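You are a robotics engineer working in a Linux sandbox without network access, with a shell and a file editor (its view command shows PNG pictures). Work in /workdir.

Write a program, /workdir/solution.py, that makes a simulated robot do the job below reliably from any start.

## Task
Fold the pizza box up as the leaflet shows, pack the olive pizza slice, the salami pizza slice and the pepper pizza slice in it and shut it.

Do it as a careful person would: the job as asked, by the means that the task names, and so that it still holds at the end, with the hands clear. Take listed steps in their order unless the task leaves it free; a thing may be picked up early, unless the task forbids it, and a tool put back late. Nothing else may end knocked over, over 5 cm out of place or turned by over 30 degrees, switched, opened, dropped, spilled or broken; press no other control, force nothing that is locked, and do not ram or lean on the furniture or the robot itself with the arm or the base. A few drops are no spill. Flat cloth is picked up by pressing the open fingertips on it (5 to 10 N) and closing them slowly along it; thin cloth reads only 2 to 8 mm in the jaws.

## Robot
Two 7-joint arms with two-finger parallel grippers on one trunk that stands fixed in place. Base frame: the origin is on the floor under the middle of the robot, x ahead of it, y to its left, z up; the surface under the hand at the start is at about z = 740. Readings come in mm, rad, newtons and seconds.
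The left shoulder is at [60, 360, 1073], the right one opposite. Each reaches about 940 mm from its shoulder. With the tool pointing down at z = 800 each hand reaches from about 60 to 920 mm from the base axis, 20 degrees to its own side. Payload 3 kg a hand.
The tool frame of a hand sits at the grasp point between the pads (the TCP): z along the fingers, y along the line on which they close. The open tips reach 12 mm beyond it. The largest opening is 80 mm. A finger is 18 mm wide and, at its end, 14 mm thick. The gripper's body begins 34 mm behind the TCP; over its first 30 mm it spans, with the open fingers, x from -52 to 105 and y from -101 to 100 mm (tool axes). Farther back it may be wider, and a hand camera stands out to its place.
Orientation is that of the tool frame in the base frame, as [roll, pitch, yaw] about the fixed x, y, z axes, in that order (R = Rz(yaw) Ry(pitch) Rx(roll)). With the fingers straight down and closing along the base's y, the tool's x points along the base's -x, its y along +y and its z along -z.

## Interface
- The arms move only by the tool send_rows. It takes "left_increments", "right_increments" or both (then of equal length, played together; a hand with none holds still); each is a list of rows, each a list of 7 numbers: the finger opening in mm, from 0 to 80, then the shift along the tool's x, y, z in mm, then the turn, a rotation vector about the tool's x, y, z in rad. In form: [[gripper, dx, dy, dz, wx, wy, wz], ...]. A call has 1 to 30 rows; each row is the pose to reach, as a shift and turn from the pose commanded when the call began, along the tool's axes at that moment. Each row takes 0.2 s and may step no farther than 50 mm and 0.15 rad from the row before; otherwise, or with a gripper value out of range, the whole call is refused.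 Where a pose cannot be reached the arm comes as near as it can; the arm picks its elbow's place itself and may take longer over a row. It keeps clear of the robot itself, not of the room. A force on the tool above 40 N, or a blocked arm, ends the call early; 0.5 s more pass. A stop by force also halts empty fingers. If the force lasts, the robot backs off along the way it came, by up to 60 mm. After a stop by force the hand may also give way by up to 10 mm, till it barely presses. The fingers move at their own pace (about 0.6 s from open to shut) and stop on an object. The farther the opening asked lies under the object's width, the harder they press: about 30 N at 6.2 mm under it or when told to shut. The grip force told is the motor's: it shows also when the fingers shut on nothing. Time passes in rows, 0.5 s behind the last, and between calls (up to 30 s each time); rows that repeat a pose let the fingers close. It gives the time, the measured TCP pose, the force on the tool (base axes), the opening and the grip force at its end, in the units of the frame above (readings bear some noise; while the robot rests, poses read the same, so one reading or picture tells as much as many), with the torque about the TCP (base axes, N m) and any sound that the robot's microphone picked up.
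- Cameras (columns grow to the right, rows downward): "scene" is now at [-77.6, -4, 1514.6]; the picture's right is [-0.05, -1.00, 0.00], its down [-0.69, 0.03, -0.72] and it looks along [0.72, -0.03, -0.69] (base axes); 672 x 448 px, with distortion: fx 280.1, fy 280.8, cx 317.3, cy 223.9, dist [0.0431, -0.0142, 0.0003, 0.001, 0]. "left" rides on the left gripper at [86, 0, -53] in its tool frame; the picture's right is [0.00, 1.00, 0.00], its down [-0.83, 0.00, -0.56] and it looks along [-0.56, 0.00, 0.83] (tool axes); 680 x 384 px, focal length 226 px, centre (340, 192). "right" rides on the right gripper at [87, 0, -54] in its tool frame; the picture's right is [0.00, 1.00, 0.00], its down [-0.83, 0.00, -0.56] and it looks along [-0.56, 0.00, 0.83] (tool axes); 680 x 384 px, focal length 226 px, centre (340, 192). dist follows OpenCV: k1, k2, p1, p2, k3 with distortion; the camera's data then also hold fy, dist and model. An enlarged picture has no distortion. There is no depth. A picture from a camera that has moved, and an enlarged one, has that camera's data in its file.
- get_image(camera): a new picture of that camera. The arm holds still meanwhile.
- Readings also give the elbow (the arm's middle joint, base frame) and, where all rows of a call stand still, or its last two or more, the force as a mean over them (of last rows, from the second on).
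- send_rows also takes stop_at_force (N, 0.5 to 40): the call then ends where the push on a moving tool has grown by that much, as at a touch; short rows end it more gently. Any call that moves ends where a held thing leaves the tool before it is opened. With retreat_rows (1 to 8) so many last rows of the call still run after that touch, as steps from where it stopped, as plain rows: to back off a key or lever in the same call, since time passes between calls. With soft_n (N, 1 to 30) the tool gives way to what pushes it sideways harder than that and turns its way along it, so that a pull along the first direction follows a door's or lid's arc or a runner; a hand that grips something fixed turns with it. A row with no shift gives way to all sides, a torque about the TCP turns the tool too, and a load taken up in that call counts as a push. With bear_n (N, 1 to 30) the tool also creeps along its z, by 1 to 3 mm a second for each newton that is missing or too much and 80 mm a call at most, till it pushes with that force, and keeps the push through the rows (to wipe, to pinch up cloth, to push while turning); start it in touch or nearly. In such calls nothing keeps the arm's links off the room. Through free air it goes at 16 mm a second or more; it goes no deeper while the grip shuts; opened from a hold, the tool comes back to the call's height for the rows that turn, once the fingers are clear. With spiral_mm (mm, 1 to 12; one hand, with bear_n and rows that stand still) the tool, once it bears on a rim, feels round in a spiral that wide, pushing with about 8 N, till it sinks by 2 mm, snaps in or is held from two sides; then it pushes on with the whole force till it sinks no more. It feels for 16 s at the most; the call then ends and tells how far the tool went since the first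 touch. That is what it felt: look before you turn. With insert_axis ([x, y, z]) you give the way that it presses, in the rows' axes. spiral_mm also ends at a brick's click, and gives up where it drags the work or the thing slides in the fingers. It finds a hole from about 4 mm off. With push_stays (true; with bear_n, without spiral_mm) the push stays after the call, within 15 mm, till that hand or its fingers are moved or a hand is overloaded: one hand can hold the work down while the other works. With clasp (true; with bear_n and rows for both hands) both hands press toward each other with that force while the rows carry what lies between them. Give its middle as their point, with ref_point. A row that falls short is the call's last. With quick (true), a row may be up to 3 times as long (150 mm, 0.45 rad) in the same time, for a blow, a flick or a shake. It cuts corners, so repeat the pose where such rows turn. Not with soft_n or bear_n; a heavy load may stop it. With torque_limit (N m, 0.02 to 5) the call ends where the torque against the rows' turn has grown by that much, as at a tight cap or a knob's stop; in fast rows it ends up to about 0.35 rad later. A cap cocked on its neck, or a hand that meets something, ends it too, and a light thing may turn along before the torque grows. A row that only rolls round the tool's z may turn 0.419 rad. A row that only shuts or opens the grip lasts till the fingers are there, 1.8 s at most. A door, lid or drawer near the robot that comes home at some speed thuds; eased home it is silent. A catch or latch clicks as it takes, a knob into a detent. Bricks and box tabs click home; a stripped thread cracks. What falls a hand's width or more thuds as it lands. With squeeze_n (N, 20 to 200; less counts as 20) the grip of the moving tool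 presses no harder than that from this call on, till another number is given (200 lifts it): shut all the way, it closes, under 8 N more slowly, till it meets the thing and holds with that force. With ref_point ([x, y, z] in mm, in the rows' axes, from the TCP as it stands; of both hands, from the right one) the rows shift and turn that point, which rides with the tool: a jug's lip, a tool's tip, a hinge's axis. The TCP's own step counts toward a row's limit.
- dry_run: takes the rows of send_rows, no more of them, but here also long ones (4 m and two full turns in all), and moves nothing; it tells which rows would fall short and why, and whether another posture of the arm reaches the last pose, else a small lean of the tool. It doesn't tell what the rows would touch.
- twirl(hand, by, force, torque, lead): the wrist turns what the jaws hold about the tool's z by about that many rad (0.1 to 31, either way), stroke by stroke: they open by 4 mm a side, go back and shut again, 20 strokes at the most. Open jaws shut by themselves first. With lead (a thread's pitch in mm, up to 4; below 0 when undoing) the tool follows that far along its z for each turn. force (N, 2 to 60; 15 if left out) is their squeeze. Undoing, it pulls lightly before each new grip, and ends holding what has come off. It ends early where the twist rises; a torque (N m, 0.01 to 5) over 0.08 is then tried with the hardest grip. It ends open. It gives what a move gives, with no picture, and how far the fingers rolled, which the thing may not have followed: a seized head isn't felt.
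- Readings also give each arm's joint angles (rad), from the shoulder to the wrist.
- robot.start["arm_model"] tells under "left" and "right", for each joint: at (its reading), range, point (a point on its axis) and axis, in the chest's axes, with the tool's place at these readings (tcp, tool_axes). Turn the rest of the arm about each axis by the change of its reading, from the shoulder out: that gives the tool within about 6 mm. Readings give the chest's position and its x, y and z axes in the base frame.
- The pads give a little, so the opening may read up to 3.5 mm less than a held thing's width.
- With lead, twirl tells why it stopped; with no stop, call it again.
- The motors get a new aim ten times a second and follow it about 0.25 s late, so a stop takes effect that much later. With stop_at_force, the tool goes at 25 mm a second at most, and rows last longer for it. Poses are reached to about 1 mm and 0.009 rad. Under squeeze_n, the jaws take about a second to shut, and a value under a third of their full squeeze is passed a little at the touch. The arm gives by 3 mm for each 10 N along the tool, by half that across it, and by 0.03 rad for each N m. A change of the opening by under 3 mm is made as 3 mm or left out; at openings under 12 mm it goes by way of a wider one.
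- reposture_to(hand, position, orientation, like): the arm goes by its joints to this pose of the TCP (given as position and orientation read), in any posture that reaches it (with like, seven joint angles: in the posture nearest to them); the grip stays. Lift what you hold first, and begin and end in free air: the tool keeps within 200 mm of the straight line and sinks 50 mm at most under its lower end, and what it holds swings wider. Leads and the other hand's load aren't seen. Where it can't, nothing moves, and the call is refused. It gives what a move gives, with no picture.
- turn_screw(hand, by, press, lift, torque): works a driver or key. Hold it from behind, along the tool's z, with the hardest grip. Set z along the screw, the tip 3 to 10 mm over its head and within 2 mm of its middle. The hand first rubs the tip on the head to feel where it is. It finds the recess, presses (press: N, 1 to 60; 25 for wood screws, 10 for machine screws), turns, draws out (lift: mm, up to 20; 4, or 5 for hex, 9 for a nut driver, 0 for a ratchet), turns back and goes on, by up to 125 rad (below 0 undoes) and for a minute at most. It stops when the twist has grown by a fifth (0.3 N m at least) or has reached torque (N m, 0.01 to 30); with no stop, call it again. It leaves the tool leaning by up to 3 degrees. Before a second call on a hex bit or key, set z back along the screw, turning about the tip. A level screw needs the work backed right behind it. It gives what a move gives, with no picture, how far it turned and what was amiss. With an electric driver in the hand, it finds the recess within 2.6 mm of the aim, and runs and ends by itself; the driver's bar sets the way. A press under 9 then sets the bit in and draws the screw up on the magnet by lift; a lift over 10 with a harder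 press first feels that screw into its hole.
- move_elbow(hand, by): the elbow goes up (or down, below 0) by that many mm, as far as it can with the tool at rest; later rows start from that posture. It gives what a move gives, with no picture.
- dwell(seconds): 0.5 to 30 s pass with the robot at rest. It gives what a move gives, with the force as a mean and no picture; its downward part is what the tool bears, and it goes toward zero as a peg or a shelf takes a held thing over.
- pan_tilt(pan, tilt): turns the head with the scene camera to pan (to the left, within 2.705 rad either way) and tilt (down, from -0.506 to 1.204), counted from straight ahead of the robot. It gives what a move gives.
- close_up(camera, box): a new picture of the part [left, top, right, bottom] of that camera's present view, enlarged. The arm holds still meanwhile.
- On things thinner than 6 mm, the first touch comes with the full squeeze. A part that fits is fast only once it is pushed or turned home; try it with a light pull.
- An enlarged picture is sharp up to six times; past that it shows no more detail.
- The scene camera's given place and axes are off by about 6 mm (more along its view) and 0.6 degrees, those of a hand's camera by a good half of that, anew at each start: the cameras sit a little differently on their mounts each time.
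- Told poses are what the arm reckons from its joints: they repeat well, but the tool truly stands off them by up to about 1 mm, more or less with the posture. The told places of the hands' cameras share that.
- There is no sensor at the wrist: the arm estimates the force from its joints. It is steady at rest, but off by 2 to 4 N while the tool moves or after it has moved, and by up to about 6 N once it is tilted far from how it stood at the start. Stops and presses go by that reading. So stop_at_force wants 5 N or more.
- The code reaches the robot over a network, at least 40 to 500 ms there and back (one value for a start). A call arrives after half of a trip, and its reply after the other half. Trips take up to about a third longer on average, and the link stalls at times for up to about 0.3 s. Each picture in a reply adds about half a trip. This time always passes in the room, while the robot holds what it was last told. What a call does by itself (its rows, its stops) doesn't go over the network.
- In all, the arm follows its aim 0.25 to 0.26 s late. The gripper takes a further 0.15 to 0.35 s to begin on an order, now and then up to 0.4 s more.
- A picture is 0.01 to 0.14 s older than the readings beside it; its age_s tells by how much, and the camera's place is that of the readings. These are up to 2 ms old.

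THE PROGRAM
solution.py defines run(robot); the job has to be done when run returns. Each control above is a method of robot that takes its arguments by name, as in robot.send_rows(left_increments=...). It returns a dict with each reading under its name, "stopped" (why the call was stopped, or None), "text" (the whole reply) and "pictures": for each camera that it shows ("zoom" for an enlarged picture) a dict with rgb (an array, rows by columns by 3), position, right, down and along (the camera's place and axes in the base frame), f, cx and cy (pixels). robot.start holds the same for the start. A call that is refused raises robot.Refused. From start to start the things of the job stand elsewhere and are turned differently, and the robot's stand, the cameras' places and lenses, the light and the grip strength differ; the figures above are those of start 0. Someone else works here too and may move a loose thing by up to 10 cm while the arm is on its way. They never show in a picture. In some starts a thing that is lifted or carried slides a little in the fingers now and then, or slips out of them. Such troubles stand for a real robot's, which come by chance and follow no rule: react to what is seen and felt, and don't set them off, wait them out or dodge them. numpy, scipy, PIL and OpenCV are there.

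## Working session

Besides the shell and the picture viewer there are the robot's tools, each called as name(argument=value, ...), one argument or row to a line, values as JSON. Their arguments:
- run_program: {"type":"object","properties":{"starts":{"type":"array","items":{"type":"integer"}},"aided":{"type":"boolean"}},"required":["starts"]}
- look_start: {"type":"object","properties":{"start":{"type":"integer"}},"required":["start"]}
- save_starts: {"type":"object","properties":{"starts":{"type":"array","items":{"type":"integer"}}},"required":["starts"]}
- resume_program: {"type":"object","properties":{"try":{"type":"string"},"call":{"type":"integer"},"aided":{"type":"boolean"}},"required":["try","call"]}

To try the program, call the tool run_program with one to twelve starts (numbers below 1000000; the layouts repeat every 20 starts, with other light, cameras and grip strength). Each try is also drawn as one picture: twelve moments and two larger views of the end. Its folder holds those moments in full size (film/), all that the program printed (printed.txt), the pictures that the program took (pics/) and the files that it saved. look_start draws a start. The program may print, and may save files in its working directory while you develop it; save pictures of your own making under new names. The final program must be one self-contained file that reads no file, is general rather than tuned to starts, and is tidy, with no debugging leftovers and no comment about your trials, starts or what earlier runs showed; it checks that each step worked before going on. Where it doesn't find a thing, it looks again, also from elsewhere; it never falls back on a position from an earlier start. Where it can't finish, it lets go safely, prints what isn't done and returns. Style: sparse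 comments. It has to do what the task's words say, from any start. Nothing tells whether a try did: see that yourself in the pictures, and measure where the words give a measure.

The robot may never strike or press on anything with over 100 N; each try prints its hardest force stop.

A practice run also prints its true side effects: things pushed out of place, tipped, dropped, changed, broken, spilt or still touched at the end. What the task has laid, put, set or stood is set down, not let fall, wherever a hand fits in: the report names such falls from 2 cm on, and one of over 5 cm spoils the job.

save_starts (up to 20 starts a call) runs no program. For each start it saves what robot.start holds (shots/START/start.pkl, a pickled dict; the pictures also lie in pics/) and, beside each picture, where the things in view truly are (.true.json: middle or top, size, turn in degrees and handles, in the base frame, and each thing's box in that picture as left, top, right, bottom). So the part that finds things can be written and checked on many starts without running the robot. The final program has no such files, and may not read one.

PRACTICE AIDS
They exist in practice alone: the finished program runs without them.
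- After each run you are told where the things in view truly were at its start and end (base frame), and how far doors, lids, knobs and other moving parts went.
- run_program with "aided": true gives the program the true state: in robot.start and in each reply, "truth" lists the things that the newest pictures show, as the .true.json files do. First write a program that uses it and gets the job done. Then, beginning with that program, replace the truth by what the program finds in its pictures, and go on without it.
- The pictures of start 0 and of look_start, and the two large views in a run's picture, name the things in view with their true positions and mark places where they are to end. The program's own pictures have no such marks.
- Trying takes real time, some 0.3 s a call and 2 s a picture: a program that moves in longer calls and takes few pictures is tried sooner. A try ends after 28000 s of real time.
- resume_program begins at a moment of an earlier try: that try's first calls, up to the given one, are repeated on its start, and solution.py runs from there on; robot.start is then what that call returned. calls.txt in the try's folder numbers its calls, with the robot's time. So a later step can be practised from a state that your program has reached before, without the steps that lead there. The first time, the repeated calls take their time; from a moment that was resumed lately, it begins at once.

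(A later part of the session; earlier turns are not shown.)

resume_program(
  try="053_start0",
  call=148,
  aided=true,
)

```text
start 0: the program ran to its end; ended at 554 s after 140 calls; force stops 1, the hardest at 46 N; side effects: pizza box lid is still touched; picture: runs/056_start0/film.png
truly, at the start (base frame, mm): pizza box middle [697.0, -176.0, 741.0], turned -169.0 degrees; olive pizza slice middle [666.0, 205.0, 753.0], turned -103.0 degrees; pizza box inside top [697.0, -178.0, 743.0], turned -169.0 degrees; salami pizza slice middle [748.0, 191.0, 753.0], turned -100.0 degrees; pepper pizza slice middle [831.0, 177.0, 753.0], turned -97.0 degrees; pizza box right side middle [572.0, -200.0, 741.0], turned to 0.0 degrees (shut 90.0, open 0.0); pizza box right front ear middle [547.0, -70.0, 741.0], turned to -0.0 degrees (shut 90.0, open 0.0); pizza box right back ear middle [596.0, -329.0, 741.0], turned to 0.0 degrees (shut 90.0, open 0.0); pizza tray middle [748.0, 191.0, 745.0], turned -100.0 degrees; pizza box front wall middle [672.0, -46.0, 741.0], turned to -0.0 degrees (shut 90.0, open 0.0); pizza box wall top middle [666.0, -18.0, 741.0], turned to -0.0 degrees (shut 90.0, open 0.0); pizza box inner wall middle [661.0, 10.0, 741.0], turned to 0.0 degrees (shut 90.0, open 0.0); pizza box back wall middle [721.0, -306.0, 741.0], turned to -0.0 degrees (shut 90.0, open 0.0); pizza box right lid wing middle [631.0, -456.0, 741.0], turned to 0.0 degrees (shut 90.0, open 0.0); pizza box left side middle [821.0, -152.0, 741.0], turned to 0.0 degrees (shut 90.0, open 0.0)
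truly, at the end (base frame, mm): pizza box middle [704.0, -49.0, 741.0], turned 90.0 degrees; olive pizza slice middle [645.0, -49.0, 752.0], turned -90.0 degrees; salami pizza slice middle [734.0, -90.0, 752.0], turned 0.0 degrees; pepper pizza slice middle [736.0, -10.0, 752.0], turned 0.0 degrees; pizza box lid flap middle [799.0, -49.0, 813.0], turned to 90.6 degrees (shut 90.0, open 0.0); pizza box wall top middle [808.0, -49.0, 792.0], turned to 94.1 degrees (shut 90.0, open 0.0); pizza box lid middle [695.0, -49.0, 813.0], turned to 80.6 degrees (shut 90.0, open 0.0); pizza box inner wall middle [804.0, -49.0, 767.0], turned to 85.1 degrees (shut 90.0, open 0.0); pizza box left lid wing middle [702.0, -147.0, 794.0], turned to 87.8 degrees (shut 90.0, open 0.0); pizza box right lid wing middle [703.0, 49.0, 794.0], turned to 87.7 degrees (shut 90.0, open 0.0); pizza box left side middle [704.0, -150.0, 767.0], turned to 89.7 degrees (shut 90.0, open 0.0); pizza box right side middle [705.0, 53.0, 767.0], turned to 89.5 degrees (shut 90.0, open 0.0); pizza box back wall middle [597.0, -48.0, 767.0], turned to 87.7 degrees (shut 90.0, open 0.0); pizza box right back ear middle [601.0, 25.0, 767.0], turned to 89.5 degrees (shut 90.0, open 0.0); pizza tray middle [748.0, 191.0, 745.0], turned -100.0 degrees; pizza box leaflet middle [1009.0, -166.0, 873.0], turned -86.0 degrees
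truly, parts that move: pizza box right side turns from 90 (shut) to 0 (open) degrees: 0 at the start, 0 to 90.1 on the way, 89.5 at the end; pizza box right front ear turns from 90 (shut) to 0 (open) degrees: -0 at the start, -0 to 101 on the way, 89.6 at the end; pizza box right back ear turns from 90 (shut) to 0 (open) degrees: 0 at the start, 0 to 162.2 on the way, 89.5 at the end; pizza box front wall turns from 90 (shut) to 0 (open) degrees: -0 at the start, -0 to 91 on the way, 89.5 at the end; pizza box wall top turns from 90 (shut) to 0 (open) degrees: -0 at the start, -0 to 97 on the way, 94.1 at the end; pizza box inner wall turns from 90 (shut) to 0 (open) degrees: 0 at the start, 0 to 108.4 on the way, 85.1 at the end; pizza box back wall turns from 90 (shut) to 0 (open) degrees: -0 at the start, -0.5 to 90.5 on the way, 87.7 at the end; pizza box right lid wing turns from 90 (shut) to 0 (open) degrees: 0 at the start, 0 to 94 on the way, 87.7 at the end
  P1 up box[-2.5  0.7  2. ] front=90 top=81 inner=98 lid=25 sn=89 enF=90 enB=90 efF=90 |r[ -1. -12. 253.] F[-3.  -0.3  4. ] g2.9/30.2 tilt=0
  P2 up box[-2.5  0.7  2. ] front=90 top=81 inner=98 lid=40 flap=15 sn=89 enF=90 enB=89 efF=90 |r[   0.2 -134.7  261.6] F[-2.7  1.4  5. ] g2.9/30.0 tilt=0
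  P3 crimp box[-1.7  2.5  2. ] front=90 top=81 inner=98 lid=26 flap=172 sn=90 enF=90 enB=89 efF=90 |r[   0.5 -282.3  153.2] F[ 0.3 -6.3  2.7] g4.1/29.9 tilt=0
  P7 in box[-0.8 -2.9  1. ] back=27 lid=12 wn=94 enB=89 wf=95 efB=90 |r[ 124.  -250.6  140.9] F[ 6.2  0.2 -0.9] g29.0/0.0 tilt=0
  P8 (40, 22, 0) box[-0.8  2.1  2. ] back=44 lid=15 wn=93 enB=89 wf=93 efB=90 |r[ 103.5 -192.9  174.1] F[ 5.1 -1.9  0.2] g0.0/23.4 tilt=0
  P9 (50, 30, 0) box[0.2 4.1 1. ] back=55 lid=21 wn=93 enB=89 wf=93 efB=90 |r[ 103.4 -138.   189.3] F[ 6.4 -0.7  0.4] g0.0/23.7 tilt=0
  P10 (60, 37, 0) box[0.2 4.1 2. ] back=64 lid=30 wn=93 enB=89 wf=92 efB=90 |r[104.3 -84.2 188. ] F[ 6.5 -2.9  1. ] g0.0/23.6 tilt=0
  P11 (70, 40, 0) box[0.2 4.1 1. ] back=73 lid=34 wn=92 enB=89 wf=93 efB=90 |r[103.6 -43.4 177.9] F[ 7.5 -0.9 -0.7] g0.0/23.4 tilt=0
  P12 (80, 42, 0) box[0.2 4.1 1. ] lid=38 wn=92 enB=89 wf=92 efB=90 |r[104.1  -7.9 160.4] F[ 5.7 -0.4  0.2] g0.0/23.0 tilt=0
  P13 (88, 43, 3) box[0.2 6.1 1. ] lid=38 wn=92 enB=90 wf=93 efB=90 |r[103.4  19.4 142.7] F[ 7.9 -1.9  0.8] g0.0/23.0 tilt=0
  P14 (90, 45, 15) box[ 0.2 20.1  1. ] lid=42 wn=92 enB=90 wf=92 efB=90 |r[104.   39.7 134.3] F[ 4.1 -0.9 -1.3] g0.0/23.0 tilt=0
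  P15 (90, 51, 22) box[ 0.2 26.1  1. ] lid=48 wn=92 wf=92 |r[104.2  55.1 120.1] F[ 6.2 -0.5 -2.8] g0.0/23.0 tilt=0
  P16 (90, 58, 25) box[ 0.2 30.1  1. ] lid=56 wn=91 wf=92 |r[104.4  66.8 102.6] F[ 7.1 -2.9 -1.3] g0.0/23.6 tilt=0
  P17 (90, 66, 26) box[ 0.2 31.1  1. ] lid=64 wn=92 wf=92 |r[104.   74.6  81.5] F[ 4.2 -0.9 -0.3] g0.0/22.9 tilt=0
   stop: stopped in row 22 (right hand): the force on the tool passed its limit at 46 N (the readin
ABORT shut Failed('stopped in row 22 (right hand): the force on the tool passed its limit at 46 N (the readings are from after the stop); the commanded pose is now the measured one') [('shut', 1154), ('go', 558)] [0.023, -0.368, 0.047, 2.487, 0.017, 1.026, 0.056] [0.342, 0.981, 0.113, 1.15, -0.117, 0.991, 2.035]
```

```bash
cd /workdir && ls && ls src dev && wc -l src/*.py && cat src/a_geom.py src/c_arms.py
```

```text
__pycache__
dev
lay.py
m.png
m0.png
m18.png
m2.png
pics
runs
shots
solution.py
src
start0
dev:
build.py
cal0.py
cfg.py
e1.py
e2.py
e3.py
e4.py
e5.py
e6.py
e7.py
go.sh
hooks.py
kin.py
lib.py
main.py
mk.sh
mont.py
off.py
rl.py
st.py
st_explore.py
t1.py
t2.py
t3.py
t4.py
t5.py
t6.py
t7.py
t8.py
util.py

src:
a_geom.py
b_see.py
b_slices.py
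c_arms.py
d_job.py
  154 src/a_geom.py
  226 src/b_see.py
   85 src/b_slices.py
  104 src/c_arms.py
  590 src/d_job.py
 1159 total
"""Folds the pizza box, packs the three slices and shuts it.

Box frame: origin on the table under the middle of the base, Y to the front wall, z up.
s = -1 or 1 names a side by the sign of its X, e = 1 the front end and e = -1 the back.
Lengths are in mm, angles in degrees.
"""
import re
from itertools import product

import cv2
import numpy as np
from scipy.spatial.transform import Rotation

TABLE = 740.0
HALF = 1.5  # half the card's thickness
HANDS = ('left', 'right')
SHOULDER = {'left': (60, 360, 1073), 'right': (60, -360, 1073)}
EX, EY, EZ = np.eye(3)


class Failed(Exception):
    pass


def vec(*v):
    return np.array(v, float)


def unit(v):
    v = np.asarray(v, float)
    return v / np.maximum(np.linalg.norm(v, axis=-1, keepdims=True), 1e-9)


def sin(a):
    return np.sin(np.radians(a))


def cos(a):
    return np.cos(np.radians(a))


def rot(axis, angle):
    return cv2.Rodrigues(unit(axis) * np.radians(angle))[0]


def frame(z, x):
    """Tool axes with the fingers along z and the camera towards x."""
    z = unit(z)
    x = unit(x - z * np.dot(x, z))
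    return np.column_stack([x, np.cross(z, x), z])


def arc(a, b, step=8):
    return list(np.linspace(a, b, max(int(np.ceil(abs(b - a) / step)), 1) + 1)[1:])


def ramp(x, a, b):
    return float(np.clip((x - a) / (b - a), 0, 1))


DOWN = frame(-EZ, -EX)


# ---------------------------------------------------------------- the card

def blank():
    """Panels of the flat blank: name -> (parent, outline), its last and first corner on the crease."""
    def wide(*half):
        return [*half, *[(-x, y) for x, y in half[::-1]]]

    panels = {
        'base': (None, wide((101.5, -106.5), (101.5, 106.5))),
        'front': ('base', wide((101.5, 106.5), (101.5, 157.5))),
        'top': ('front', wide((98.5, 157.5), (98.5, 164.5))),
        'inner': ('top', wide((98.5, 164.5), (96, 214))),
        'back': ('base', wide((101, -106.5), (101, -157.5))),
        'lid': ('back', wide((96.7, -157.5), (96.7, -360))),
        'flap': ('lid', wide((91, -360), (79.5, -400))),
    }
    for s in (-1, 1):
        def sided(*points):
            return [(s * x, y) for x, y in points]

        panels['side', s] = 'base', sided((101.5, -103.5), (151.5, -103.5), (151.5, 103.5), (101.5, 103.5))
        panels['wing', s] = 'lid', sided((96.7, -162.5), (107, -165.5), (118.3, -175), (129.4, -190.7), (138.9, -211),
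                                         (138.9, -335.5), (96.7, -351.5))
        for e, end in ((1, 163.5), (-1, 160.3)):
            panels['ear', s, e] = ('side', s), sided((104, e * 103.5), (104, e * end), (139, e * end),
                                                     (149.5, e * (end - 20)), (149.5, e * 103.5))
    return {k: (parent, np.array([(x, y, HALF) for x, y in line])) for k, (parent, line) in panels.items()}


PANELS = blank()
NAMES = list(PANELS)
POSE = ('x', 'y', 'yaw')


def crease(name):
    """A point on a panel's crease, and the flat direction in which the panel leaves it."""
    line = PANELS[name][1]
    d = np.cross(unit(line[-1] - line[0]), EZ)
    return (line[0] + line[-1]) / 2, d * np.sign(d @ (line.mean(0) - line[0]))


def border(name):
    """A panel as half-planes: inward normals and their least values."""
    line = PANELS[name][1]
    inward = np.cross(unit(np.roll(line, -1, 0) - line), EZ)
    inward *= np.sign(((line.mean(0) - line) * inward).sum(1))[:, None]
    return inward, (line * inward).sum(1)


CREASES = {name: crease(name) for name in NAMES[1:]}
BORDERS = {name: border(name) for name in NAMES}


def stand(state):
    """Turn and shift of every panel, from the flat blank to the base frame."""
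    out = {'base': (rot(EZ, state['yaw']), vec(state['x'], state['y'], TABLE))}
    for name, (p, d) in CREASES.items():
        R, t = out[PANELS[name][0]]
        Q = rot((d[1], -d[0], 0), state[name])
        out[name] = R @ Q, t + R @ (p - Q @ p)
    return out


def outline_samples(spacing=7):
    """Points along the edges: place, tangent, outward direction, panel, face (0 on a crease), parent (-1 on a cut)."""
    rows = []

    def add(name, a, b, out, parent=-1):
        n = max(int(np.linalg.norm(b - a) / spacing), 1)
        rows.extend((a + (b - a) * (i + .5) / n, unit(b - a), out, NAMES.index(name), face, parent)
                    for face in ((-1, 1) if parent < 0 else (0,)) for i in range(n))

    for name in NAMES[1:]:
        parent, line = PANELS[name]
        add(name, line[-1], line[0], -CREASES[name][1], NAMES.index(parent))
        hinged = [CREASES[k][0] for k in NAMES[1:] if PANELS[k][0] == name]
        for a, b in zip(line, line[1:]):
            out = np.cross(unit(b - a), EZ)
            out *= np.sign(out @ (a - line.mean(0)))
            if name == 'inner' and out[1] > .9:
                for x0, x1, dy in ((-94, -77, 0), (-69, -43, 3), (-35, 35, 0), (43, 69, 3), (77, 94, 0)):
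                    add(name, vec(x0, a[1] + dy, HALF), vec(x1, a[1] + dy, HALF), out)
            elif all(abs(out @ (p - a)) > .5 for p in hinged):
                add(name, a, b, out)
    for s in (-1, 1):
        for y, out in ((98, EY), (102.5, -EY)):
            add('base', vec(s * 39, y, HALF), vec(s * 72, y, HALF), out)
    return [np.array(column) for column in zip(*rows)]


POINT, TANGENT, OUTWARD, OWNER, FACE, PARENT = outline_samples()


# ---------------------------------------------------------------- moving

class Arms:
    """Plays paths of waypoints (position, axes, opening); None keeps that part as it is."""

    PARK = {'left': (480, 330, 1060), 'right': (480, -420, 1060)}

    def __init__(self, robot):
        self.robot, self.reading, self.clicks = robot, robot.start, 0
        self.aim = {hand: (*self.pose(hand), min(self.gap(hand), 80)) for hand in HANDS}

    def pose(self, hand):
        return (vec(*self.reading[hand + '_position']),
                Rotation.from_euler('xyz', self.reading[hand + '_orientation']).as_matrix())

    def gap(self, hand):
        return max(self.reading[hand + '_finger_gap'], 0)

    def force(self, hand):
        return vec(*self.reading[hand + '_ft_force'])

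    def capsules(self, camera):
        """The arms as (end, end, radius), less what is behind that camera."""
        out = []
        for hand in HANDS:
            (p, R), gap = self.pose(hand), self.gap(hand) / 2
            parts = [((0, k * (gap + 7), 4), (0, k * (gap + 13), -34), 16) for k in (-1, 1)]
            if hand != camera:
                parts += [((0, -75, -65), (0, 75, -65), 38), ((-30, 0, -65), (95, 0, -62), 26),
                          ((0, 0, -110), (0, 0, -260), 62)]
                model, joints = self.robot.start['arm_model'][hand], []
                Q, t = np.eye(3), vec(*self.reading['chest position'])
                for point, axis, a, b in zip(*map(model.get, ('point', 'axis', 'at')), self.reading[hand + '_joint angles']):
                    joints.append(Q @ point + t)
                    Q = Q @ rot(axis, np.degrees(b - a))
                    t = joints[-1] - Q @ point
                out += [(joints[3], joints[5], 105), (joints[5], joints[6], 70)]
            out += [(p + R @ a, p + R @ b, radius) for a, b, radius in parts]
        return out

    def lifted(self, hand, by, gap=None):
        return self.aim[hand][0] + by * EZ, None, gap

    def drawn_back(self, hand, by, gap=None):
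        p, R, _ = self.aim[hand]
        return p - by * R[:, 2], None, gap

    def fill(self, paths, step, turn):
        """Waypoints in small steps, the hands keeping pace with each other."""
        now = {hand: self.aim[hand] for hand in paths}
        poses = []
        for i in range(max(map(len, paths.values()))):
            goal = {h: [a if b is None else b for a, b in zip(now[h], path[min(i, len(path) - 1)])]
                    for h, path in paths.items()}
            shift = {h: goal[h][0] - now[h][0] for h in paths}
            swing = {h: Rotation.from_matrix(now[h][1].T @ goal[h][1]).as_rotvec() for h in paths}
            n = int(np.ceil(max(1, *[max(np.linalg.norm(shift[h]) / step, np.degrees(np.linalg.norm(swing[h])) / turn)
                                     for h in paths]) - 1e-4))
            poses += [{h: (now[h][0] + k * shift[h], now[h][1] @ cv2.Rodrigues(k * swing[h])[0], goal[h][2])
                       for h in paths} for k in np.arange(1, n + 1) / n]
            now = poses[-1]
        return poses

    def rows(self, poses):
        return {hand + '_increments': [
            [float(gap), *((p - self.aim[hand][0]) @ self.aim[hand][1]).tolist(),
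             *Rotation.from_matrix(self.aim[hand][1].T @ R).as_rotvec().tolist()]
            for p, R, gap in (pose[hand] for pose in poses)] for hand in poses[0]}

    def go(self, left=None, right=None, step=40, turn=8, may_stop=False, **options):
        """Returns True when the path was played to its end; a stop is a failure unless may_stop."""
        paths = {hand: path for hand, path in zip(HANDS, (left, right)) if path}
        poses = self.fill(paths, step, turn)
        while poses:
            part, poses = poses[:30], poses[30:]
            self.reading = self.robot.send_rows(**self.rows(part), **options)
            self.clicks += str(self.reading.get('heard')).count('click')
            stop = self.reading['stopped']
            row = int(re.search(r'row (\d+)|$', stop).group(1) or 1) if stop else len(part)
            self.aim.update(part[min(row, len(part)) - 1])
            short = [h for h in paths if h + ' hand out of reach' in self.reading['text']]
            miss = max([np.linalg.norm(self.pose(h)[0] - self.aim[h][0]) for h in short], default=0)
            for hand in paths if stop else short if miss > 1.5 else ():
                self.aim[hand] = (*self.pose(hand), self.aim[hand][2])
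            if stop and 'left the tool' in stop:
                rest = part[row:] + poses or part[-1:]
                poses = self.fill({h: [pose[h] for pose in rest] for h in paths}, step, turn)
            elif stop and may_stop:
                return False
            elif stop or miss > 5:
                raise Failed(stop or 'a pose is out of reach')
        return True

    def move(self, hand, path, **options):
        return self.go(**{hand: path}, **options)

    def park(self, *hands):
        for hand in hands:
            p = vec(*self.PARK[hand])
            self.reading = self.robot.reposture_to(hand=hand, position=p.tolist(), orientation=[np.pi, 0, np.pi],
                                                   like=[0, 0, 0, 2.2, 0, 1.0, 0])
            self.aim[hand] = p, DOWN, self.aim[hand][2]
```

```bash
cd /workdir && cat src/d_job.py
```

```text
# ---------------------------------------------------------------- the job

NEAR, FAR = ('side', -1), ('side', 1)
SPOTS = (0, -60, 0), (40, 30, 90), (-40, 30, 90)


def springback(fold):
    """Where a fresh crease comes to rest after that fold."""
    return float(np.interp(fold, (0, 43, 70, 92, 108, 120, 144, 162, 172), (0, 19, 34, 46, 53, 62, 78, 88, 96)))


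def between(*stations):
    return [a + k * (b - a) for a, b in zip(vec(*stations), stations[1:]) for k in arc(0, 1, 5 / max(*abs(b - a), 5))]


def jaws(gap, rows=3):
    return [(None, None, gap)] * rows


class Workplace:
    """What is known of the box, and the ways to look at it and to hold it."""

    def __init__(self, robot):
        self.robot, self.arms = robot, Arms(robot)
        self.mounts = {camera: np.zeros(6) for camera in ('scene', *HANDS)}
        self.state = {'x': 690, 'y': -90, 'yaw': 0, **dict.fromkeys(NAMES[1:], 0.)}
        self.wide = self.edge = self.holder = None
        self.tray_side = 75

    def view(self, camera, around=None):
        """A new picture; with `around`, a close-up from the head that takes in those points."""
        if around is None:
            picture = self.robot.get_image(camera=camera)['pictures'][camera]
        else:
            uv = np.clip(self.wide.project(around), 0, vec(*self.wide.light.shape[::-1]))
            box = [int(v) for v in (*uv.min(0), *uv.max(0))]
            picture = self.robot.close_up(camera=camera, box=box)['pictures']['zoom']
        return View(picture, self.mounts[camera], self.arms.capsules(camera))

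    def close_up(self, margin=25):
        corners = np.vstack([PANELS[name][1] @ R.T + t for name, (R, t) in stand(self.state).items()])
        return self.view('scene', np.vstack([corners + margin * d for d in (EX, -EX, EY, -EY)]))

    def look(self, doubts=None, cameras=()):
        """Measures where the box is and how its panels stand; returns how far it is from where it was."""
        doubt = {**dict.fromkeys(NAMES[1:], 1.5), 'back': 3, **(doubts or {})}
        before = self.state
        for far in (False, True):
            views = [self.close_up(130 if far else 25), *map(self.view, HANDS if far else cameras)]
            state = search_pose(views[0], before, 126, 30, 6) if far else before
            for _ in range(2):
                state = search_pose(views[0], state, 12, 4, 2)
                for name in sorted(doubt, key=NAMES.index):
                    if doubt[name] >= 3:
                        state = search_angle(views, {**state, name: before[name]}, name, 2.5 * doubt[name])
            state, self.spread = refine(views, state, state, {'x': 5, 'y': 5, 'yaw': 2, **doubt})
            self.share, count = agreement(views, state)
            if self.share > .6 and count > 40:
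                self.state = state
                return np.linalg.norm([k * (state[name] - before[name]) for name, k in zip(POSE, (1, 1, 3))])
        raise Failed('the box is not seen as it should be')

    def point(self, *p):
        R, t = stand(self.state)['base']
        return R @ p + t

    def way(self, *d):
        return rot(EZ, self.state['yaw']) @ d

    def at(self, point, R, gap=None, tip=(0, 0, 0), panel='base', angles=None):
        """The waypoint that puts the tool's point `tip` on a point of a panel, given as on the flat blank."""
        Q, t = stand({**self.state, **(angles or {})})[panel]
        return Q @ (point - R @ tip) + t, Q @ R, gap

    def astride(self, name, along, camera):
        """Waypoints with the fingers over a panel's free edge, by crease angle, opening and distance from the crease."""
        p, d = CREASES[name]
        return lambda angle, gap, r, lift=0, angles=None: self.at(
            p + along + r * d + lift * EZ, frame(-d, camera), gap, panel=name, angles={name: angle, **(angles or {})})

    def wall(self, hand):
        return self.astride(NEAR, 75 * EY, EY) if hand == 'left' else self.astride(NEAR, -70 * EY, -EY)

    def pinch(self, hand, waypoint):
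        self.arms.move(hand, [waypoint] * 2 + jaws(0), step=12)
        if not 1.2 < self.arms.gap(hand) < 5:
            raise Failed('the card is not between the fingers')

    def hold(self, hand, angle=None):
        """Takes the near side wall with that hand and stands it at the angle."""
        wall = self.wall(hand)
        if self.holder != hand:
            self.let_go()
            if self.state['yaw'] < -45:
                self.arms.move(hand, [(wall(90, 40, 200)[0], frame(-EZ, EY), 40)])
            for _ in range(4):
                self.arms.move(hand, [wall(max(self.state[NEAR], 65), 40, 130)])
                if self.look({NEAR: 4}) < 12:
                    break
            self.arms.move(hand, [wall(self.state[NEAR], 40, 80)])
            self.pinch(hand, wall(self.state[NEAR], 40, 39))
            self.holder, self.wall_rest = hand, self.state[NEAR]
        if angle:
            self.arms.move(hand, [wall(a, 0, 39) for a in arc(self.state[NEAR], angle)], step=15)
            self.state[NEAR] = angle

    def let_go(self):
        hand, self.holder = self.holder, None
        if hand:
            wall, angle = self.wall(hand), self.wall_rest
            self.arms.move(hand, [wall(a, 0, 39) for a in arc(self.state[NEAR], angle)] + jaws(36)
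                           + [wall(angle, 36, 75), wall(max(angle, 70), 36, 150)], step=20)
            self.state[NEAR] = angle
            self.arms.park(hand)

    def place(self, *stations, hands=('left',)):
        """Slides the held box by way of stations (x, y, yaw)."""
        R, t = stand(self.state)['base']
        held = {h: ((self.arms.aim[h][0] - t) @ R, R.T @ self.arms.aim[h][1]) for h in hands}
        paths = {hand: [] for hand in hands}
        for station in stations:
            start = vec(*map(self.state.get, POSE))
            for k in arc(0, 1, 8 / max(abs(station[2] - start[2]), 8)):
                self.state.update(zip(POSE, start + k * (station - start)))
                for hand, (p, Q) in held.items():
                    paths[hand].append(self.at(p + EZ, Q))
        if self.state['back'] < 5:
            self.state.update(back=2 * sin(self.state['yaw']), lid=0)
        self.arms.go(**{h: paths[h] + [self.at(*held[h])] for h in hands}, step=20, turn=4.5)

    def bring(self, x, y, yaw):
        """Has the box stand at that place, moved there by the left hand."""
        for _ in range(3):
            s = self.state
            if np.hypot(s['x'] - x, s['y'] - y) < 12 and abs(s['yaw'] - yaw) < 4:
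                return
            self.hold('left')
            s = self.state
            room = min(s['y'], self.tray_side - 250)
            self.place(*[(min(s['x'], x + 40), room, s['yaw'])] * int(abs(s['yaw'] - yaw) > 30 and s['y'] > room + 10), (x, y, yaw))
            self.look()
        raise Failed('the box does not follow the hand')


class Job(Workplace):

    def survey(self):
        """Finds the flat blank and the table's edge, and the cameras' mount errors with them."""
        for pan in (0, -.15, .15, 0):
            self.robot.pan_tilt(pan=pan, tilt=.78)
            self.arms.park(*HANDS)
            for mount in self.mounts.values():
                mount[:] = 0
            self.wide = self.view('scene')
            self.state = search_pose(self.wide, {**self.state, 'x': 690, 'y': -90, 'yaw': 0}, 208, 42, 8)
            views = [self.close_up()]
            middle = self.point(0, -90, 220)
            for dx, dy, camera in ((-60, 260, (-.3, 1, 0)), (-110, 170, (-1, 0, 0))):
                self.arms.go(**{hand: [(middle + (dx, k * dy, 0), frame(-EZ, vec(*camera) * (1, k, 1)), 80)]
                                for hand, k in zip(HANDS, (1, -1))})
                views += map(self.view, HANDS)
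            self.arms.park(*HANDS)
            loose = {'x': 20, 'y': 20, 'yaw': 5}
            guesses = [search_pose(view, self.state, 33, 5, 3) for view in views]
            guesses = [refine([view], guess, guess, loose)[0] for view, guess in zip(views, guesses)]
            state = {**self.state, **{k: np.median([guess[k] for guess in guesses[1:]]) for k in POSE}}
            self.mounts['scene'][:3] = vec(*[state[k] - guesses[0][k] for k in 'xy'], 0) @ views[0].told
            mounts = [(self.mounts['scene'], (6, 6, 9, .6, .6, .6))]
            mounts += [(self.mounts[hand], (3, 3, 5, .4, .4, .4)) for hand in HANDS]
            self.state, _ = refine(views, state, state, loose, mounts, (10, 8, 6, 4, 3, 2, 2, 2))
            if min(agreement([view], self.state)[0] for view in views) > .7:
                strip = self.view('scene', vec(*[(x, y, TABLE) for x in (420, 620) for y in (-420, 260)]))
                self.edge = table_edge(views[1:] + [strip] * 2, self.state)
                return
        raise Failed('the flat blank is not found')

    def drag_to_edge(self):
        """Draws the blank with the fingertips until its near side juts out over the table's edge."""
        lean, tip, gain = rot(EY, -20) @ DOWN, (9, 0, 12), 1.6
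        for _ in range(10):
            before = self.point(-101.5, 75, 0)
            shift = vec(self.edge + 11, np.clip(before[1], -90, 40), TABLE) - before
            if -9 < shift[0] < 30 and abs(shift[1]) < 40:
                return
            stroke = gain * shift * min(1, 150 / np.linalg.norm(gain * shift))
            spot = vec(0, -80, 0) - stroke @ rot(EZ, self.state['yaw']) / 4
            self.arms.go(right=[self.at(spot + 90 * EZ, lean, 80, tip)])
            if self.look() > 12:
                continue
            self.arms.go(right=[self.at(spot + 14 * EZ, lean, 80, tip)])
            p, R, _ = self.at(spot - EZ, lean, 80, tip)
            self.arms.go(right=[(p, R, 80)] * 2, step=5)
            self.arms.go(right=[(p + stroke, R, 80)] * 3, step=12)
            self.arms.go(right=[self.arms.lifted('right', 20), self.arms.lifted('right', 130)], step=20)
            self.state['x'] += .55 * stroke[0]
            self.state['y'] += .55 * stroke[1]
            self.look()
            gain = np.clip(.95 * (stroke @ stroke) / max((self.point(-101.5, 75, 0) - before) @ stroke, 1), 1, 2.5)
        raise Failed('the blank does not come to the edge')

    def fold(self, hand, over, name, start, top, r, stay=None):
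        """Bends the pinched panel to `top` and leads it back to where it rests, or to `stay`."""
        stay = stay or springback(top)
        self.arms.move(hand, [over(a, 0, r) for a in [*arc(start, top, 6), top, *arc(top, stay, 6)]], step=25)
        self.state[name] = stay

    def fold_near_side(self):
        wall = self.wall('left')
        for _ in range(4):
            if self.state[NEAR] > 45:
                return
            self.drag_to_edge()
            self.arms.park('right')
            self.arms.go(left=[wall(90, 70, 200), wall(60, 70, 130)])
            if self.look() < 8:
                self.arms.go(left=[wall(30, 70, 80)])
                self.pinch('left', wall(30, 70, 40))
                self.holder, self.wall_rest = 'left', springback(123)
                self.fold('left', wall, NEAR, 30, 123, 40, stay=70)
                self.look({NEAR: 4})
        raise Failed('the near side does not fold')

    def lid_out(self):
        self.bring(min(self.edge + 100, 630), -170, -90)

    def lengthwise(self):
        self.bring(min(self.edge + 130, 660), min(self.tray_side - 265, -170), 0)

    def for_packing(self):
        self.bring(max(self.edge + 124, 655), min(self.tray_side - 125, -45), -90)
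        self.let_go()

    def fold_far_side(self):
        """Pinched by its back ear, which juts out; then pressed over so that it stays nearly upright."""
        self.hold('left', 70)
        self.lid_out()
        if self.state[FAR] < 45:
            over = self.astride(FAR, -135 * EY, -EY)
            self.arms.go(right=[over(60, 70, 200), over(30, 70, 100)])
            self.pinch('right', over(30, 70, 40))
            self.fold('right', over, FAR, 30, 124, 40)
            self.arms.go(right=jaws(40) + [over(62, 40, 100)])
            self.arms.go(right=[self.arms.lifted('right', 60)])
            self.look({FAR: 8, ('ear', 1, -1): 6})

        def press(a):
            d, n = vec(cos(a), 0, sin(a)), vec(sin(a), 0, -cos(a))
            k = ramp(a, 85, 110)
            p = vec(101.5, 50, HALF) + (1 - k) * (50 * d + (4, 0, -11)) + k * 42 * d + HALF * n
            return self.at(p, frame(-EZ, -EY), 80, (0, 54, 12))

        for top in (171, 174, 177):
            start = self.state[FAR] - 17
            p, R, _ = press(start)
            self.arms.go(right=[(p + 70 * EZ, R, 80), (p, R, 80)], step=25)
            self.arms.go(right=[press(a) for a in [*arc(start, top), top, *arc(top, 70)]], step=8)
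            self.arms.go(right=[self.arms.lifted('right', 100)])
            self.state[FAR] = 80
            self.look({FAR: 6, ('ear', 1, -1): 6, ('ear', 1, 1): 6})
            if self.state[FAR] > 75:
                return
        raise Failed('the far side does not stay up')

    def fold_ear(self, hand, s, e, camera):
        """Pinches an ear from above and bends it into the box."""
        ear, side = ('ear', s, e), ('side', s)
        rest, R = self.state[side], frame(-s * EX, camera * e * EY)

        def over(lean, angle, gap, height=44):
            return self.at(vec(s * (101.5 + height), e * 145.5, HALF), R, gap, panel=ear, angles={ear: angle, side: lean})

        for _ in range(3):
            start, lean = self.state[ear], max(rest, 85)
            if start > 64:
                return
            self.arms.move(hand, [over(lean, start, 40, 110), over(rest, start, 40, 80)])
            self.pinch(hand, over(rest, start, 40))
            self.arms.move(hand, [over(lean, a, 0) for a in [start, *arc(start, 146), 146, *arc(146, 75)]]
                           + [over(rest, 75, 0)] + jaws(30) + [over(rest, 75, 30, 130)])
            self.state[ear] = 75
            self.look({ear: 8, side: 3}, [hand])
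        raise Failed('an ear does not stay in')

    def fold_front_ears(self):
        if self.state['ear', 1, 1] < 64:
            self.hold('left')
            self.lid_out()
            self.fold_ear('right', 1, 1, -1)
            self.arms.park('right')
        self.lengthwise()
        self.hold('right', 88)
        self.fold_ear('left', -1, 1, -1)

    def raise_front(self):
        """The right hand tips the box so that a left finger gets under the front, which it then lifts."""
        def shovel(angle):
            lean = rot(EX, -min(35, 90 - angle))
            edge = vec(-55 + 50 * ramp(angle, 25, 60), 106.5 + 107.5 * cos(angle), HALF + 107.5 * sin(angle))
            return self.at(edge + lean @ (0, HALF, -15), lean @ DOWN, 80, (0, 40, 12))

        for _ in range(3):
            if self.state['front'] > 22:
                return
            self.hold('right', 88)
            held = self.arms.aim['right'][0]
            tipped = [(held + self.way(203 - 203 * cos(a), 0, 203 * sin(a)), None, 0) for a in arc(0, 18, 3)]
< truncated lines 309-316 >
...          self.at(vec(-10, 230, 150), DOWN, 70)], step=20)
            self.state['front'] = 37
            self.look({'front': 16, 'top': 3, ('ear', 1, 1): 5, ('ear', -1, 1): 5, FAR: 3}, ['left'])
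        raise Failed('the front wall does not come up')

    def roll_front(self):
        """One finger rolls the inner wall over the ears, the other backs the front wall; then the tabs are pressed home."""
        def push(angle):
            return self.at(vec(0, 108 + 100 * cos(angle), HALF + 100 * sin(angle)), DOWN, 70, (0, -49, 12))

        def roll(angle, out=0., gap=70, back=None):
            top, r = min(.85 * angle, 84), 43 if angle < 90 else 29
            p = vec(0, 106.5 + out, 52.5) + rot(EX, top) @ (0, 0, 7) + rot(EX, angle) @ (0, HALF, r)
            gap = gap if back is None else back - p[1]
            return self.at(p, DOWN, gap, (0, -gap / 2 - 14 * (angle < 90), 12))

        self.hold('right', 88)
        p, R, _ = self.at(vec(0, 230, 38), DOWN, 70, (0, -49, 12))
        self.arms.go(left=[(p + 70 * EZ, R, 70), (p, R, 70)], step=25)
        self.arms.go(left=[push(a) for a in arc(25, 90)] + [roll(a) for a in arc(0, 98)], step=10)
        self.probe('98')
        self.arms.go(left=[roll(a, 4) for a in (90, 82, 76, 76)], step=6)
        self.probe('ease')
        self.arms.go(left=[roll(a, 4) for a in arc(76, 100, 5)], step=5)
        self.probe('100')
        self.arms.go(left=[roll(a, 4) for a in arc(100, 125, 5)], step=5)
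        self.probe('125')
        self.arms.go(left=[roll(125, 3.5, g) for g in (62, 54, 46, 40)]
                     + [roll(a, 3 - 3 * ramp(a, 130, 155), back=109.5) for a in arc(125, 156, 5)], step=5)
        self.probe('156')
        self.arms.go(left=[self.at(vec(0, 109 - g / 2, z), DOWN, g, (0, 0, 12)) for g, z in ((29, 20), (30, 7), (27, 10))], step=4)
        self.probe('low')
        self.arms.go(left=[self.at(vec(0, 108.5 - g / 2, 11), DOWN, g, (0, 0, 12)) for g in (22, 18, 14)]
                     + [self.at(vec(0, 103, 12), DOWN, 0, (0, 0, 12))] * 4, squeeze_n=200)
        self.probe('shut')
        self.arms.go(left=jaws(0, 5), squeeze_n=200)
        self.probe('shut2')
        squeezed = self.arms.gap('left')
        self.arms.go(left=jaws(40) + [self.arms.lifted('left', 70)] + jaws(0))
        if squeezed > 12:
            raise Failed('the inner wall does not come round')
        self.state.update(front=90, top=81, inner=98)
        for x in (0, -50, 50):
            self.arms.go(left=[self.at(vec(x, 100, 64), DOWN, 0, (0, 0, 12))], step=15)
            self.arms.go(left=[self.at(vec(x, 100, 48.5), DOWN, 0, (0, 0, 12))] * 3, step=4, may_stop=True)
            self.probe('press')
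            self.arms.go(left=[self.arms.lifted('left', 25)], step=15)
            if self.arms.clicks >= 2:
                break
        self.arms.go(left=[self.at(vec(-40, 170, 150), DOWN, 40)])
        self.state.update({FAR: 89, ('ear', 1, 1): 90, ('ear', -1, 1): 90})
        self.look({}, ['left'])
        if self.arms.clicks < 2:
            raise Failed('the tabs do not click home')
        self.wall_rest = 89

    def fold_back_ears(self):
        """Each ear is bent in, then squeezed against its side so that it rests square."""
        self.lengthwise()
        self.hold('left', 90)
        for s in (-1, 1):
            self.fold_ear('right', s, -1, s)
        for s in (1, -1):
            def tuck(y, gap, clear=1.5, z=20):
                return self.at(vec(s * (103 + clear - gap / 2), y, z), frame(-EZ, -EY), gap, (0, 0, 12))

            ear = 'ear', s, -1
            for _ in range(3):
                self.arms.go(right=[tuck(-135, 42, 4, 110), tuck(-135, 42, 4, 65)])
                self.arms.go(right=[tuck(-135, 42, 4), tuck(-120, 42, 3), tuck(-90, 41), tuck(-84, 37), tuck(-78, 33),
                                    tuck(-74, 29, 1), tuck(-70, 25, .5), tuck(-68, 21, 0), *[tuck(-68, 17, 0)] * 3], step=8)
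                self.probe('tuck')
                self.arms.go(right=[tuck(-74, 29), tuck(-84, 37), tuck(-90, 42, 3), tuck(-125, 42, 4),
                                    tuck(-125, 42, 4, 130)], step=12)
                self.state[ear] = 87
                self.look({ear: 6}, ['right'])
                if self.state[ear] > 83:
                    break
            else:
                raise Failed('a back ear does not rest square')
        self.arms.park('right')

    def raise_lid(self):
        """Lifts lid and back wall upright by the flap, then bends the flap."""
        over = self.astride('flap', 0 * EX, -EX)

        def lift(*stations):
            self.arms.go(right=[over(flap, 0, 30, angles={'back': back, 'lid': lid}) for back, lid, flap in between(*stations)], step=25)

        self.hold('left', 90)
        self.bring(self.edge + 140, -110, -32)
        self.arms.go(right=[over(50, 70, 200), over(15, 70, 100)])
        self.pinch('right', over(15, 70, 30))
        lift((self.state['back'], self.state['lid'], 15), (40, 5, 15), (70, 12, 10), (92, 23, 0))
        self.probe('up', ['scene', 'left'])
        lift((92, 23, 0), (70, 27, 8), (48, 42, 15))
        self.probe('up', ['scene', 'left'])
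        lift((48, 42, 15), (30, 15, 15))
        self.state.update(back=30, lid=15)
        self.place((self.state['x'], self.state['y'], -12), hands=HANDS)
        self.fold('right', over, 'flap', 15, 120, 30)
        self.arms.go(right=jaws(50) + [over(62, 50, 80), over(30, 48, 110, -10)])
        self.look({'back': 5, 'lid': 4, 'flap': 8}, ['right'])

    def fold_flap(self):
        """Lays the flap flat on the lid between the jaws, so that it rests just past square."""
        over = self.astride('flap', 0 * EX, -EX)

        def crimp(*steps):
            return [over(0, gap, r, upper - gap / 2) for r, gap, upper in steps]

        for _ in range(3):
            if self.state['flap'] > 89:
                self.arms.park('right')
                return
            self.arms.go(right=crimp((75, 48, 22), (45, 48, 22)), step=15)
            self.arms.go(right=crimp((30, 48, 22), (6, 48, 22), (-1, 46, 22), (-6, 37, 21), (-8, 25, 19), (-9, 17, 15),
                                     (-10, 12, 10), *[(-10, 0, 2)] * 3), step=6)
            self.probe('crimp')
            self.arms.go(right=crimp((-10, 20, 18), (-6, 30, 27), (2, 36, 28), (14, 40, 26), (90, 48, 30)), step=10)
            self.state['flap'] = 94
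            self.look({'back': 4, 'lid': 3, 'flap': 14}, ['right'])
        raise Failed('the flap does not stay folded')

    def fold_wings(self):
        """Each hand pinches a wing; one holds the box while the other folds."""
        self.for_packing()
        overs = {hand: self.astride(('wing', s), -18 * EY, -EY) for hand, s in zip(HANDS, (-1, 1))}
        for _ in range(4):
            self.arms.go(**{hand: [over(50, 70, 150), over(20, 70, 100)] for hand, over in overs.items()})
            if self.look() < 10:
                break
        self.arms.go(**{hand: [over(20, 70, 32)] * 2 + jaws(0) for hand, over in overs.items()}, step=12)
        if not all(1.2 < self.arms.gap(hand) < 5 for hand in HANDS):
            raise Failed('a wing is not between the fingers')
        for hand, s in (('right', 1), ('left', -1)):
            self.fold(hand, overs[hand], ('wing', s), 20, 108, 32)
        self.arms.go(**{hand: jaws(42) + [over(56, 42, 110)] for hand, over in overs.items()})
        self.arms.park('right', 'left')
        self.look({('wing', 1): 8, ('wing', -1): 8, 'lid': 3})
        if min(self.state['wing', s] for s in (-1, 1)) < 40:
            raise Failed('a wing does not stay up')

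    def slices(self):
        """Where the slices lie, as the head sees them; the left hand looks for any that it misses."""
        found = {}
        for y in (300, -100):
            around = vec(self.edge + 230, y, TABLE)
            found |= find_slices(self.view('scene', around + vec(*product((-250, 250), (-280, 280), (0,)))), around, 280)
        for y in (-100, 150, 400):
            if len(found) < len(KINDS):
                self.arms.go(left=[(vec(self.edge + 150, y, 980), DOWN, None)])
                found = find_slices(self.view('left'), vec(self.edge + 230, y, TABLE), 280) | found
        return found

    def take(self, kind, middle, heading):
        """Grips a slice lightly across its width and lifts it; one that is too far off is only drawn nearer."""
        height = 110
        for _ in range(8):
            plan = grasp_plan(middle, heading)
            p, lean = plan or grasp_plan(middle, heading, (20, 30, 38)) or (None, None)
            if p is None:
                break
            R = food_frame(*lean)
            if not height:
                self.arms.go(left=[(p, R, 66)] + jaws(52, 2) + jaws(43.5), step=12)
                if plan:
                    self.arms.go(left=[self.arms.lifted('left', 15), self.arms.lifted('left', 68 + abs(lean[1]))], step=15)
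                    return lean
                inward = R[:, 1] * (1, 1, 0) * np.sign(R[:, 1] @ (SHOULDER['left'] - middle))
                self.arms.go(left=[(p + 60 * inward + EZ, R, 43.5)] + jaws(62) + [(p + 60 * inward + 110 * EZ, R, 66)], step=12)
                middle, height = middle + 60 * inward, 110
                continue
            self.swing(p + height * EZ, lean, 66)
            before = middle, heading
            middle, heading = find_slices(self.view('left'), middle, 170).get(kind, (None, None))
            if middle is None:
                break
            miss = np.linalg.norm(middle - before[0]) + 50 * abs(sin(heading - before[1]))
            height = 110 if miss > 25 else 45 if miss > 7 or height > 45 else 0
        raise Failed(f'the {kind} slice is not where it can be taken')

    def swing(self, p, lean, gap=None, **options):
        """Takes the left hand there with its camera passing on the left, as the wrist can turn."""
        start, R, _ = self.arms.aim['left']
        camera = (np.degrees(np.arctan2(R[1, 0], R[0, 0])) + 50) % 360 - 50
        halfway = (start + p) / 2 + unit(SHOULDER['left'] - p) * (30, 30, 0)
        halfway[2] = max(start[2], p[2])
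        path = [(halfway, food_frame((camera + lean[0]) / 2), gap)] * int(np.linalg.norm(p - start) > 100 or abs(camera - lean[0]) > 60)
        self.arms.go(left=path + [(p, food_frame(*lean), gap)], **options)

    def lay(self, spot, heading, tilt):
        """Carries the held slice into the box; its end, seen from the hand, tells how it sits in the fingers."""
        lean = vec((heading - 45) % 180 + 45, 0, 0)
        self.swing(vec(*spot[:2], TABLE + 88 + abs(tilt)), lean, step=30, turn=6)
        p, R = self.arms.pose('left')
        grid = np.stack(np.broadcast_arrays(np.arange(12., 90)[:, None], np.arange(-12., 13)[None], 14), -1)
        food = food_colours(self.view('left'), grid @ R.T + p)[2].mean(1) > .25
        if not food[:10].all():
            raise Failed('the slice is no longer in the fingers')
        slid = np.clip(12 + np.argmin([*food, False]) - SLICE[0], -22, 22) * R[:, 0]
        self.probe(f'slid{slid @ R[:, 0]:.0f}', ['left'])
        p = vec(*(spot - slid)[:2], TABLE + 21)
        self.arms.go(left=[(p + 55 * EZ, None, None)], step=15)
        self.arms.go(left=[(p, None, None)] * 2 + jaws(53) + [(p + 30 * EZ, None, 53)], step=8)
        self.arms.go(left=[(p + 130 * EZ, None, 53)])

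    def inside(self, middle, heading):
        R, t = stand(self.state)['base']
        return abs((slice_corners(middle, heading) - t) @ R + (0, 2, 0))[:, :2].max() < 103

    def pack(self):
        """One slice goes across the back of the box, the other two side by side in front of it."""
        self.for_packing()
        for _ in range(7):
            self.arms.park('left')
            self.look()
            found = self.slices()
            packed = {kind: place for kind, place in found.items() if self.inside(*place)}
            if len(packed) == len(KINDS):
                return
            kind = next((kind for kind in KINDS if kind in found and kind not in packed), None)
            if kind is None:
                raise Failed('a slice is not found')

            def spots(kind):
                places = [(self.point(x, y, 0), self.state['yaw'] + turn) for x, y, turn in SPOTS]
                return [p for p in places if not any(overlap(p, packed[k], 3) for k in packed if k != kind)]

            if not spots(kind):
                kind = max(packed, key=lambda k: len(spots(k)))
            lean = self.take(kind, *found[kind])
            self.look()
            if not spots(kind):
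                raise Failed('there is no room in the box')
            self.lay(*spots(kind)[0], lean[1])
        raise Failed('the slices do not stay in the box')

    def shut(self):
        """The fingertips squeeze both wings in and carry the lid over by them; then one finger presses it home."""
        def squeeze(s, back, lid, ahead=0, x=94.5, n=24, tilt=58, gap=0):
            p = self.at(vec(s * x, -157.5 - 160, HALF + n), DOWN, panel='lid', angles={'back': back, 'lid': lid})[0]
            R = rot(EZ, self.state['yaw']) @ rot(EX, -.3 * (back + lid - 20)) @ frame(vec(-s * sin(tilt), 0, -cos(tilt)), -EY)
            return p + self.way(0, ahead, 0) - R @ (9, s * (14 + gap / 2), 12), R, gap

        def both(*stations, **options):
            self.arms.go(**{hand: [squeeze(s, *at) for at in stations] for hand, s in zip(HANDS, (-1, 1))}, **options)

        self.look({'back': 3, 'lid': 3, ('wing', 1): 4, ('wing', -1): 4})
        rest = self.state['back'], self.state['lid'], 0
        both((*rest, 160, 100, 10, 30), (*rest, 140, 14, 10, 30))
        both(*[(*rest, x, n, 10, 30) for x, n in ((122, 14), (112, 19), (103, 23), (94.5, 24))], step=5)
        self.probe('in', ['scene'])
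        both(rest, step=10, turn=3.5)
        for station in ((40, 22, 0), (50, 30, 0), (60, 37, 0), (70, 40, 0), (80, 42, 0), (88, 43, 3), (90, 45, 15), (90, 51, 22), (90, 58, 25), (90, 66, 26)):
            both(station, step=8)
            self.probe(str(station), ['scene', 'right'])
        self.arms.go(**{hand: [(self.arms.aim[hand][0] + self.way(s * dx, 0, dz), None, 0) for dx, dz in ((18, 0), (50, 70))]
                        for hand, s in zip(HANDS, (-1, 1))}, step=8)
        self.arms.park(*HANDS)
        self.state['x'], self.state['y'], _ = self.point(0, 30, 0)
        self.state.update({'back': 88, 'lid': 66, ('wing', 1): 88, ('wing', -1): 88})
        self.look({'lid': 8})

        def press(angle):
            return self.at(vec(0, -106.5 + 175 * cos(angle), 53 + 175 * sin(angle)), DOWN, 0, (0, 0, 12))

        start = 188 - self.state['back'] - self.state['lid']
        self.arms.go(right=[press(start + 15), press(start)])
        self.arms.go(right=[press(a) for a in [*arc(start, 0, 3), 0]], step=8)
        self.probe('home', ['scene'])
        self.arms.go(right=[self.arms.lifted('right', 150)])
        self.arms.park('right')
        self.state.update(back=90, lid=89)
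        self.look({'lid': 4})
```

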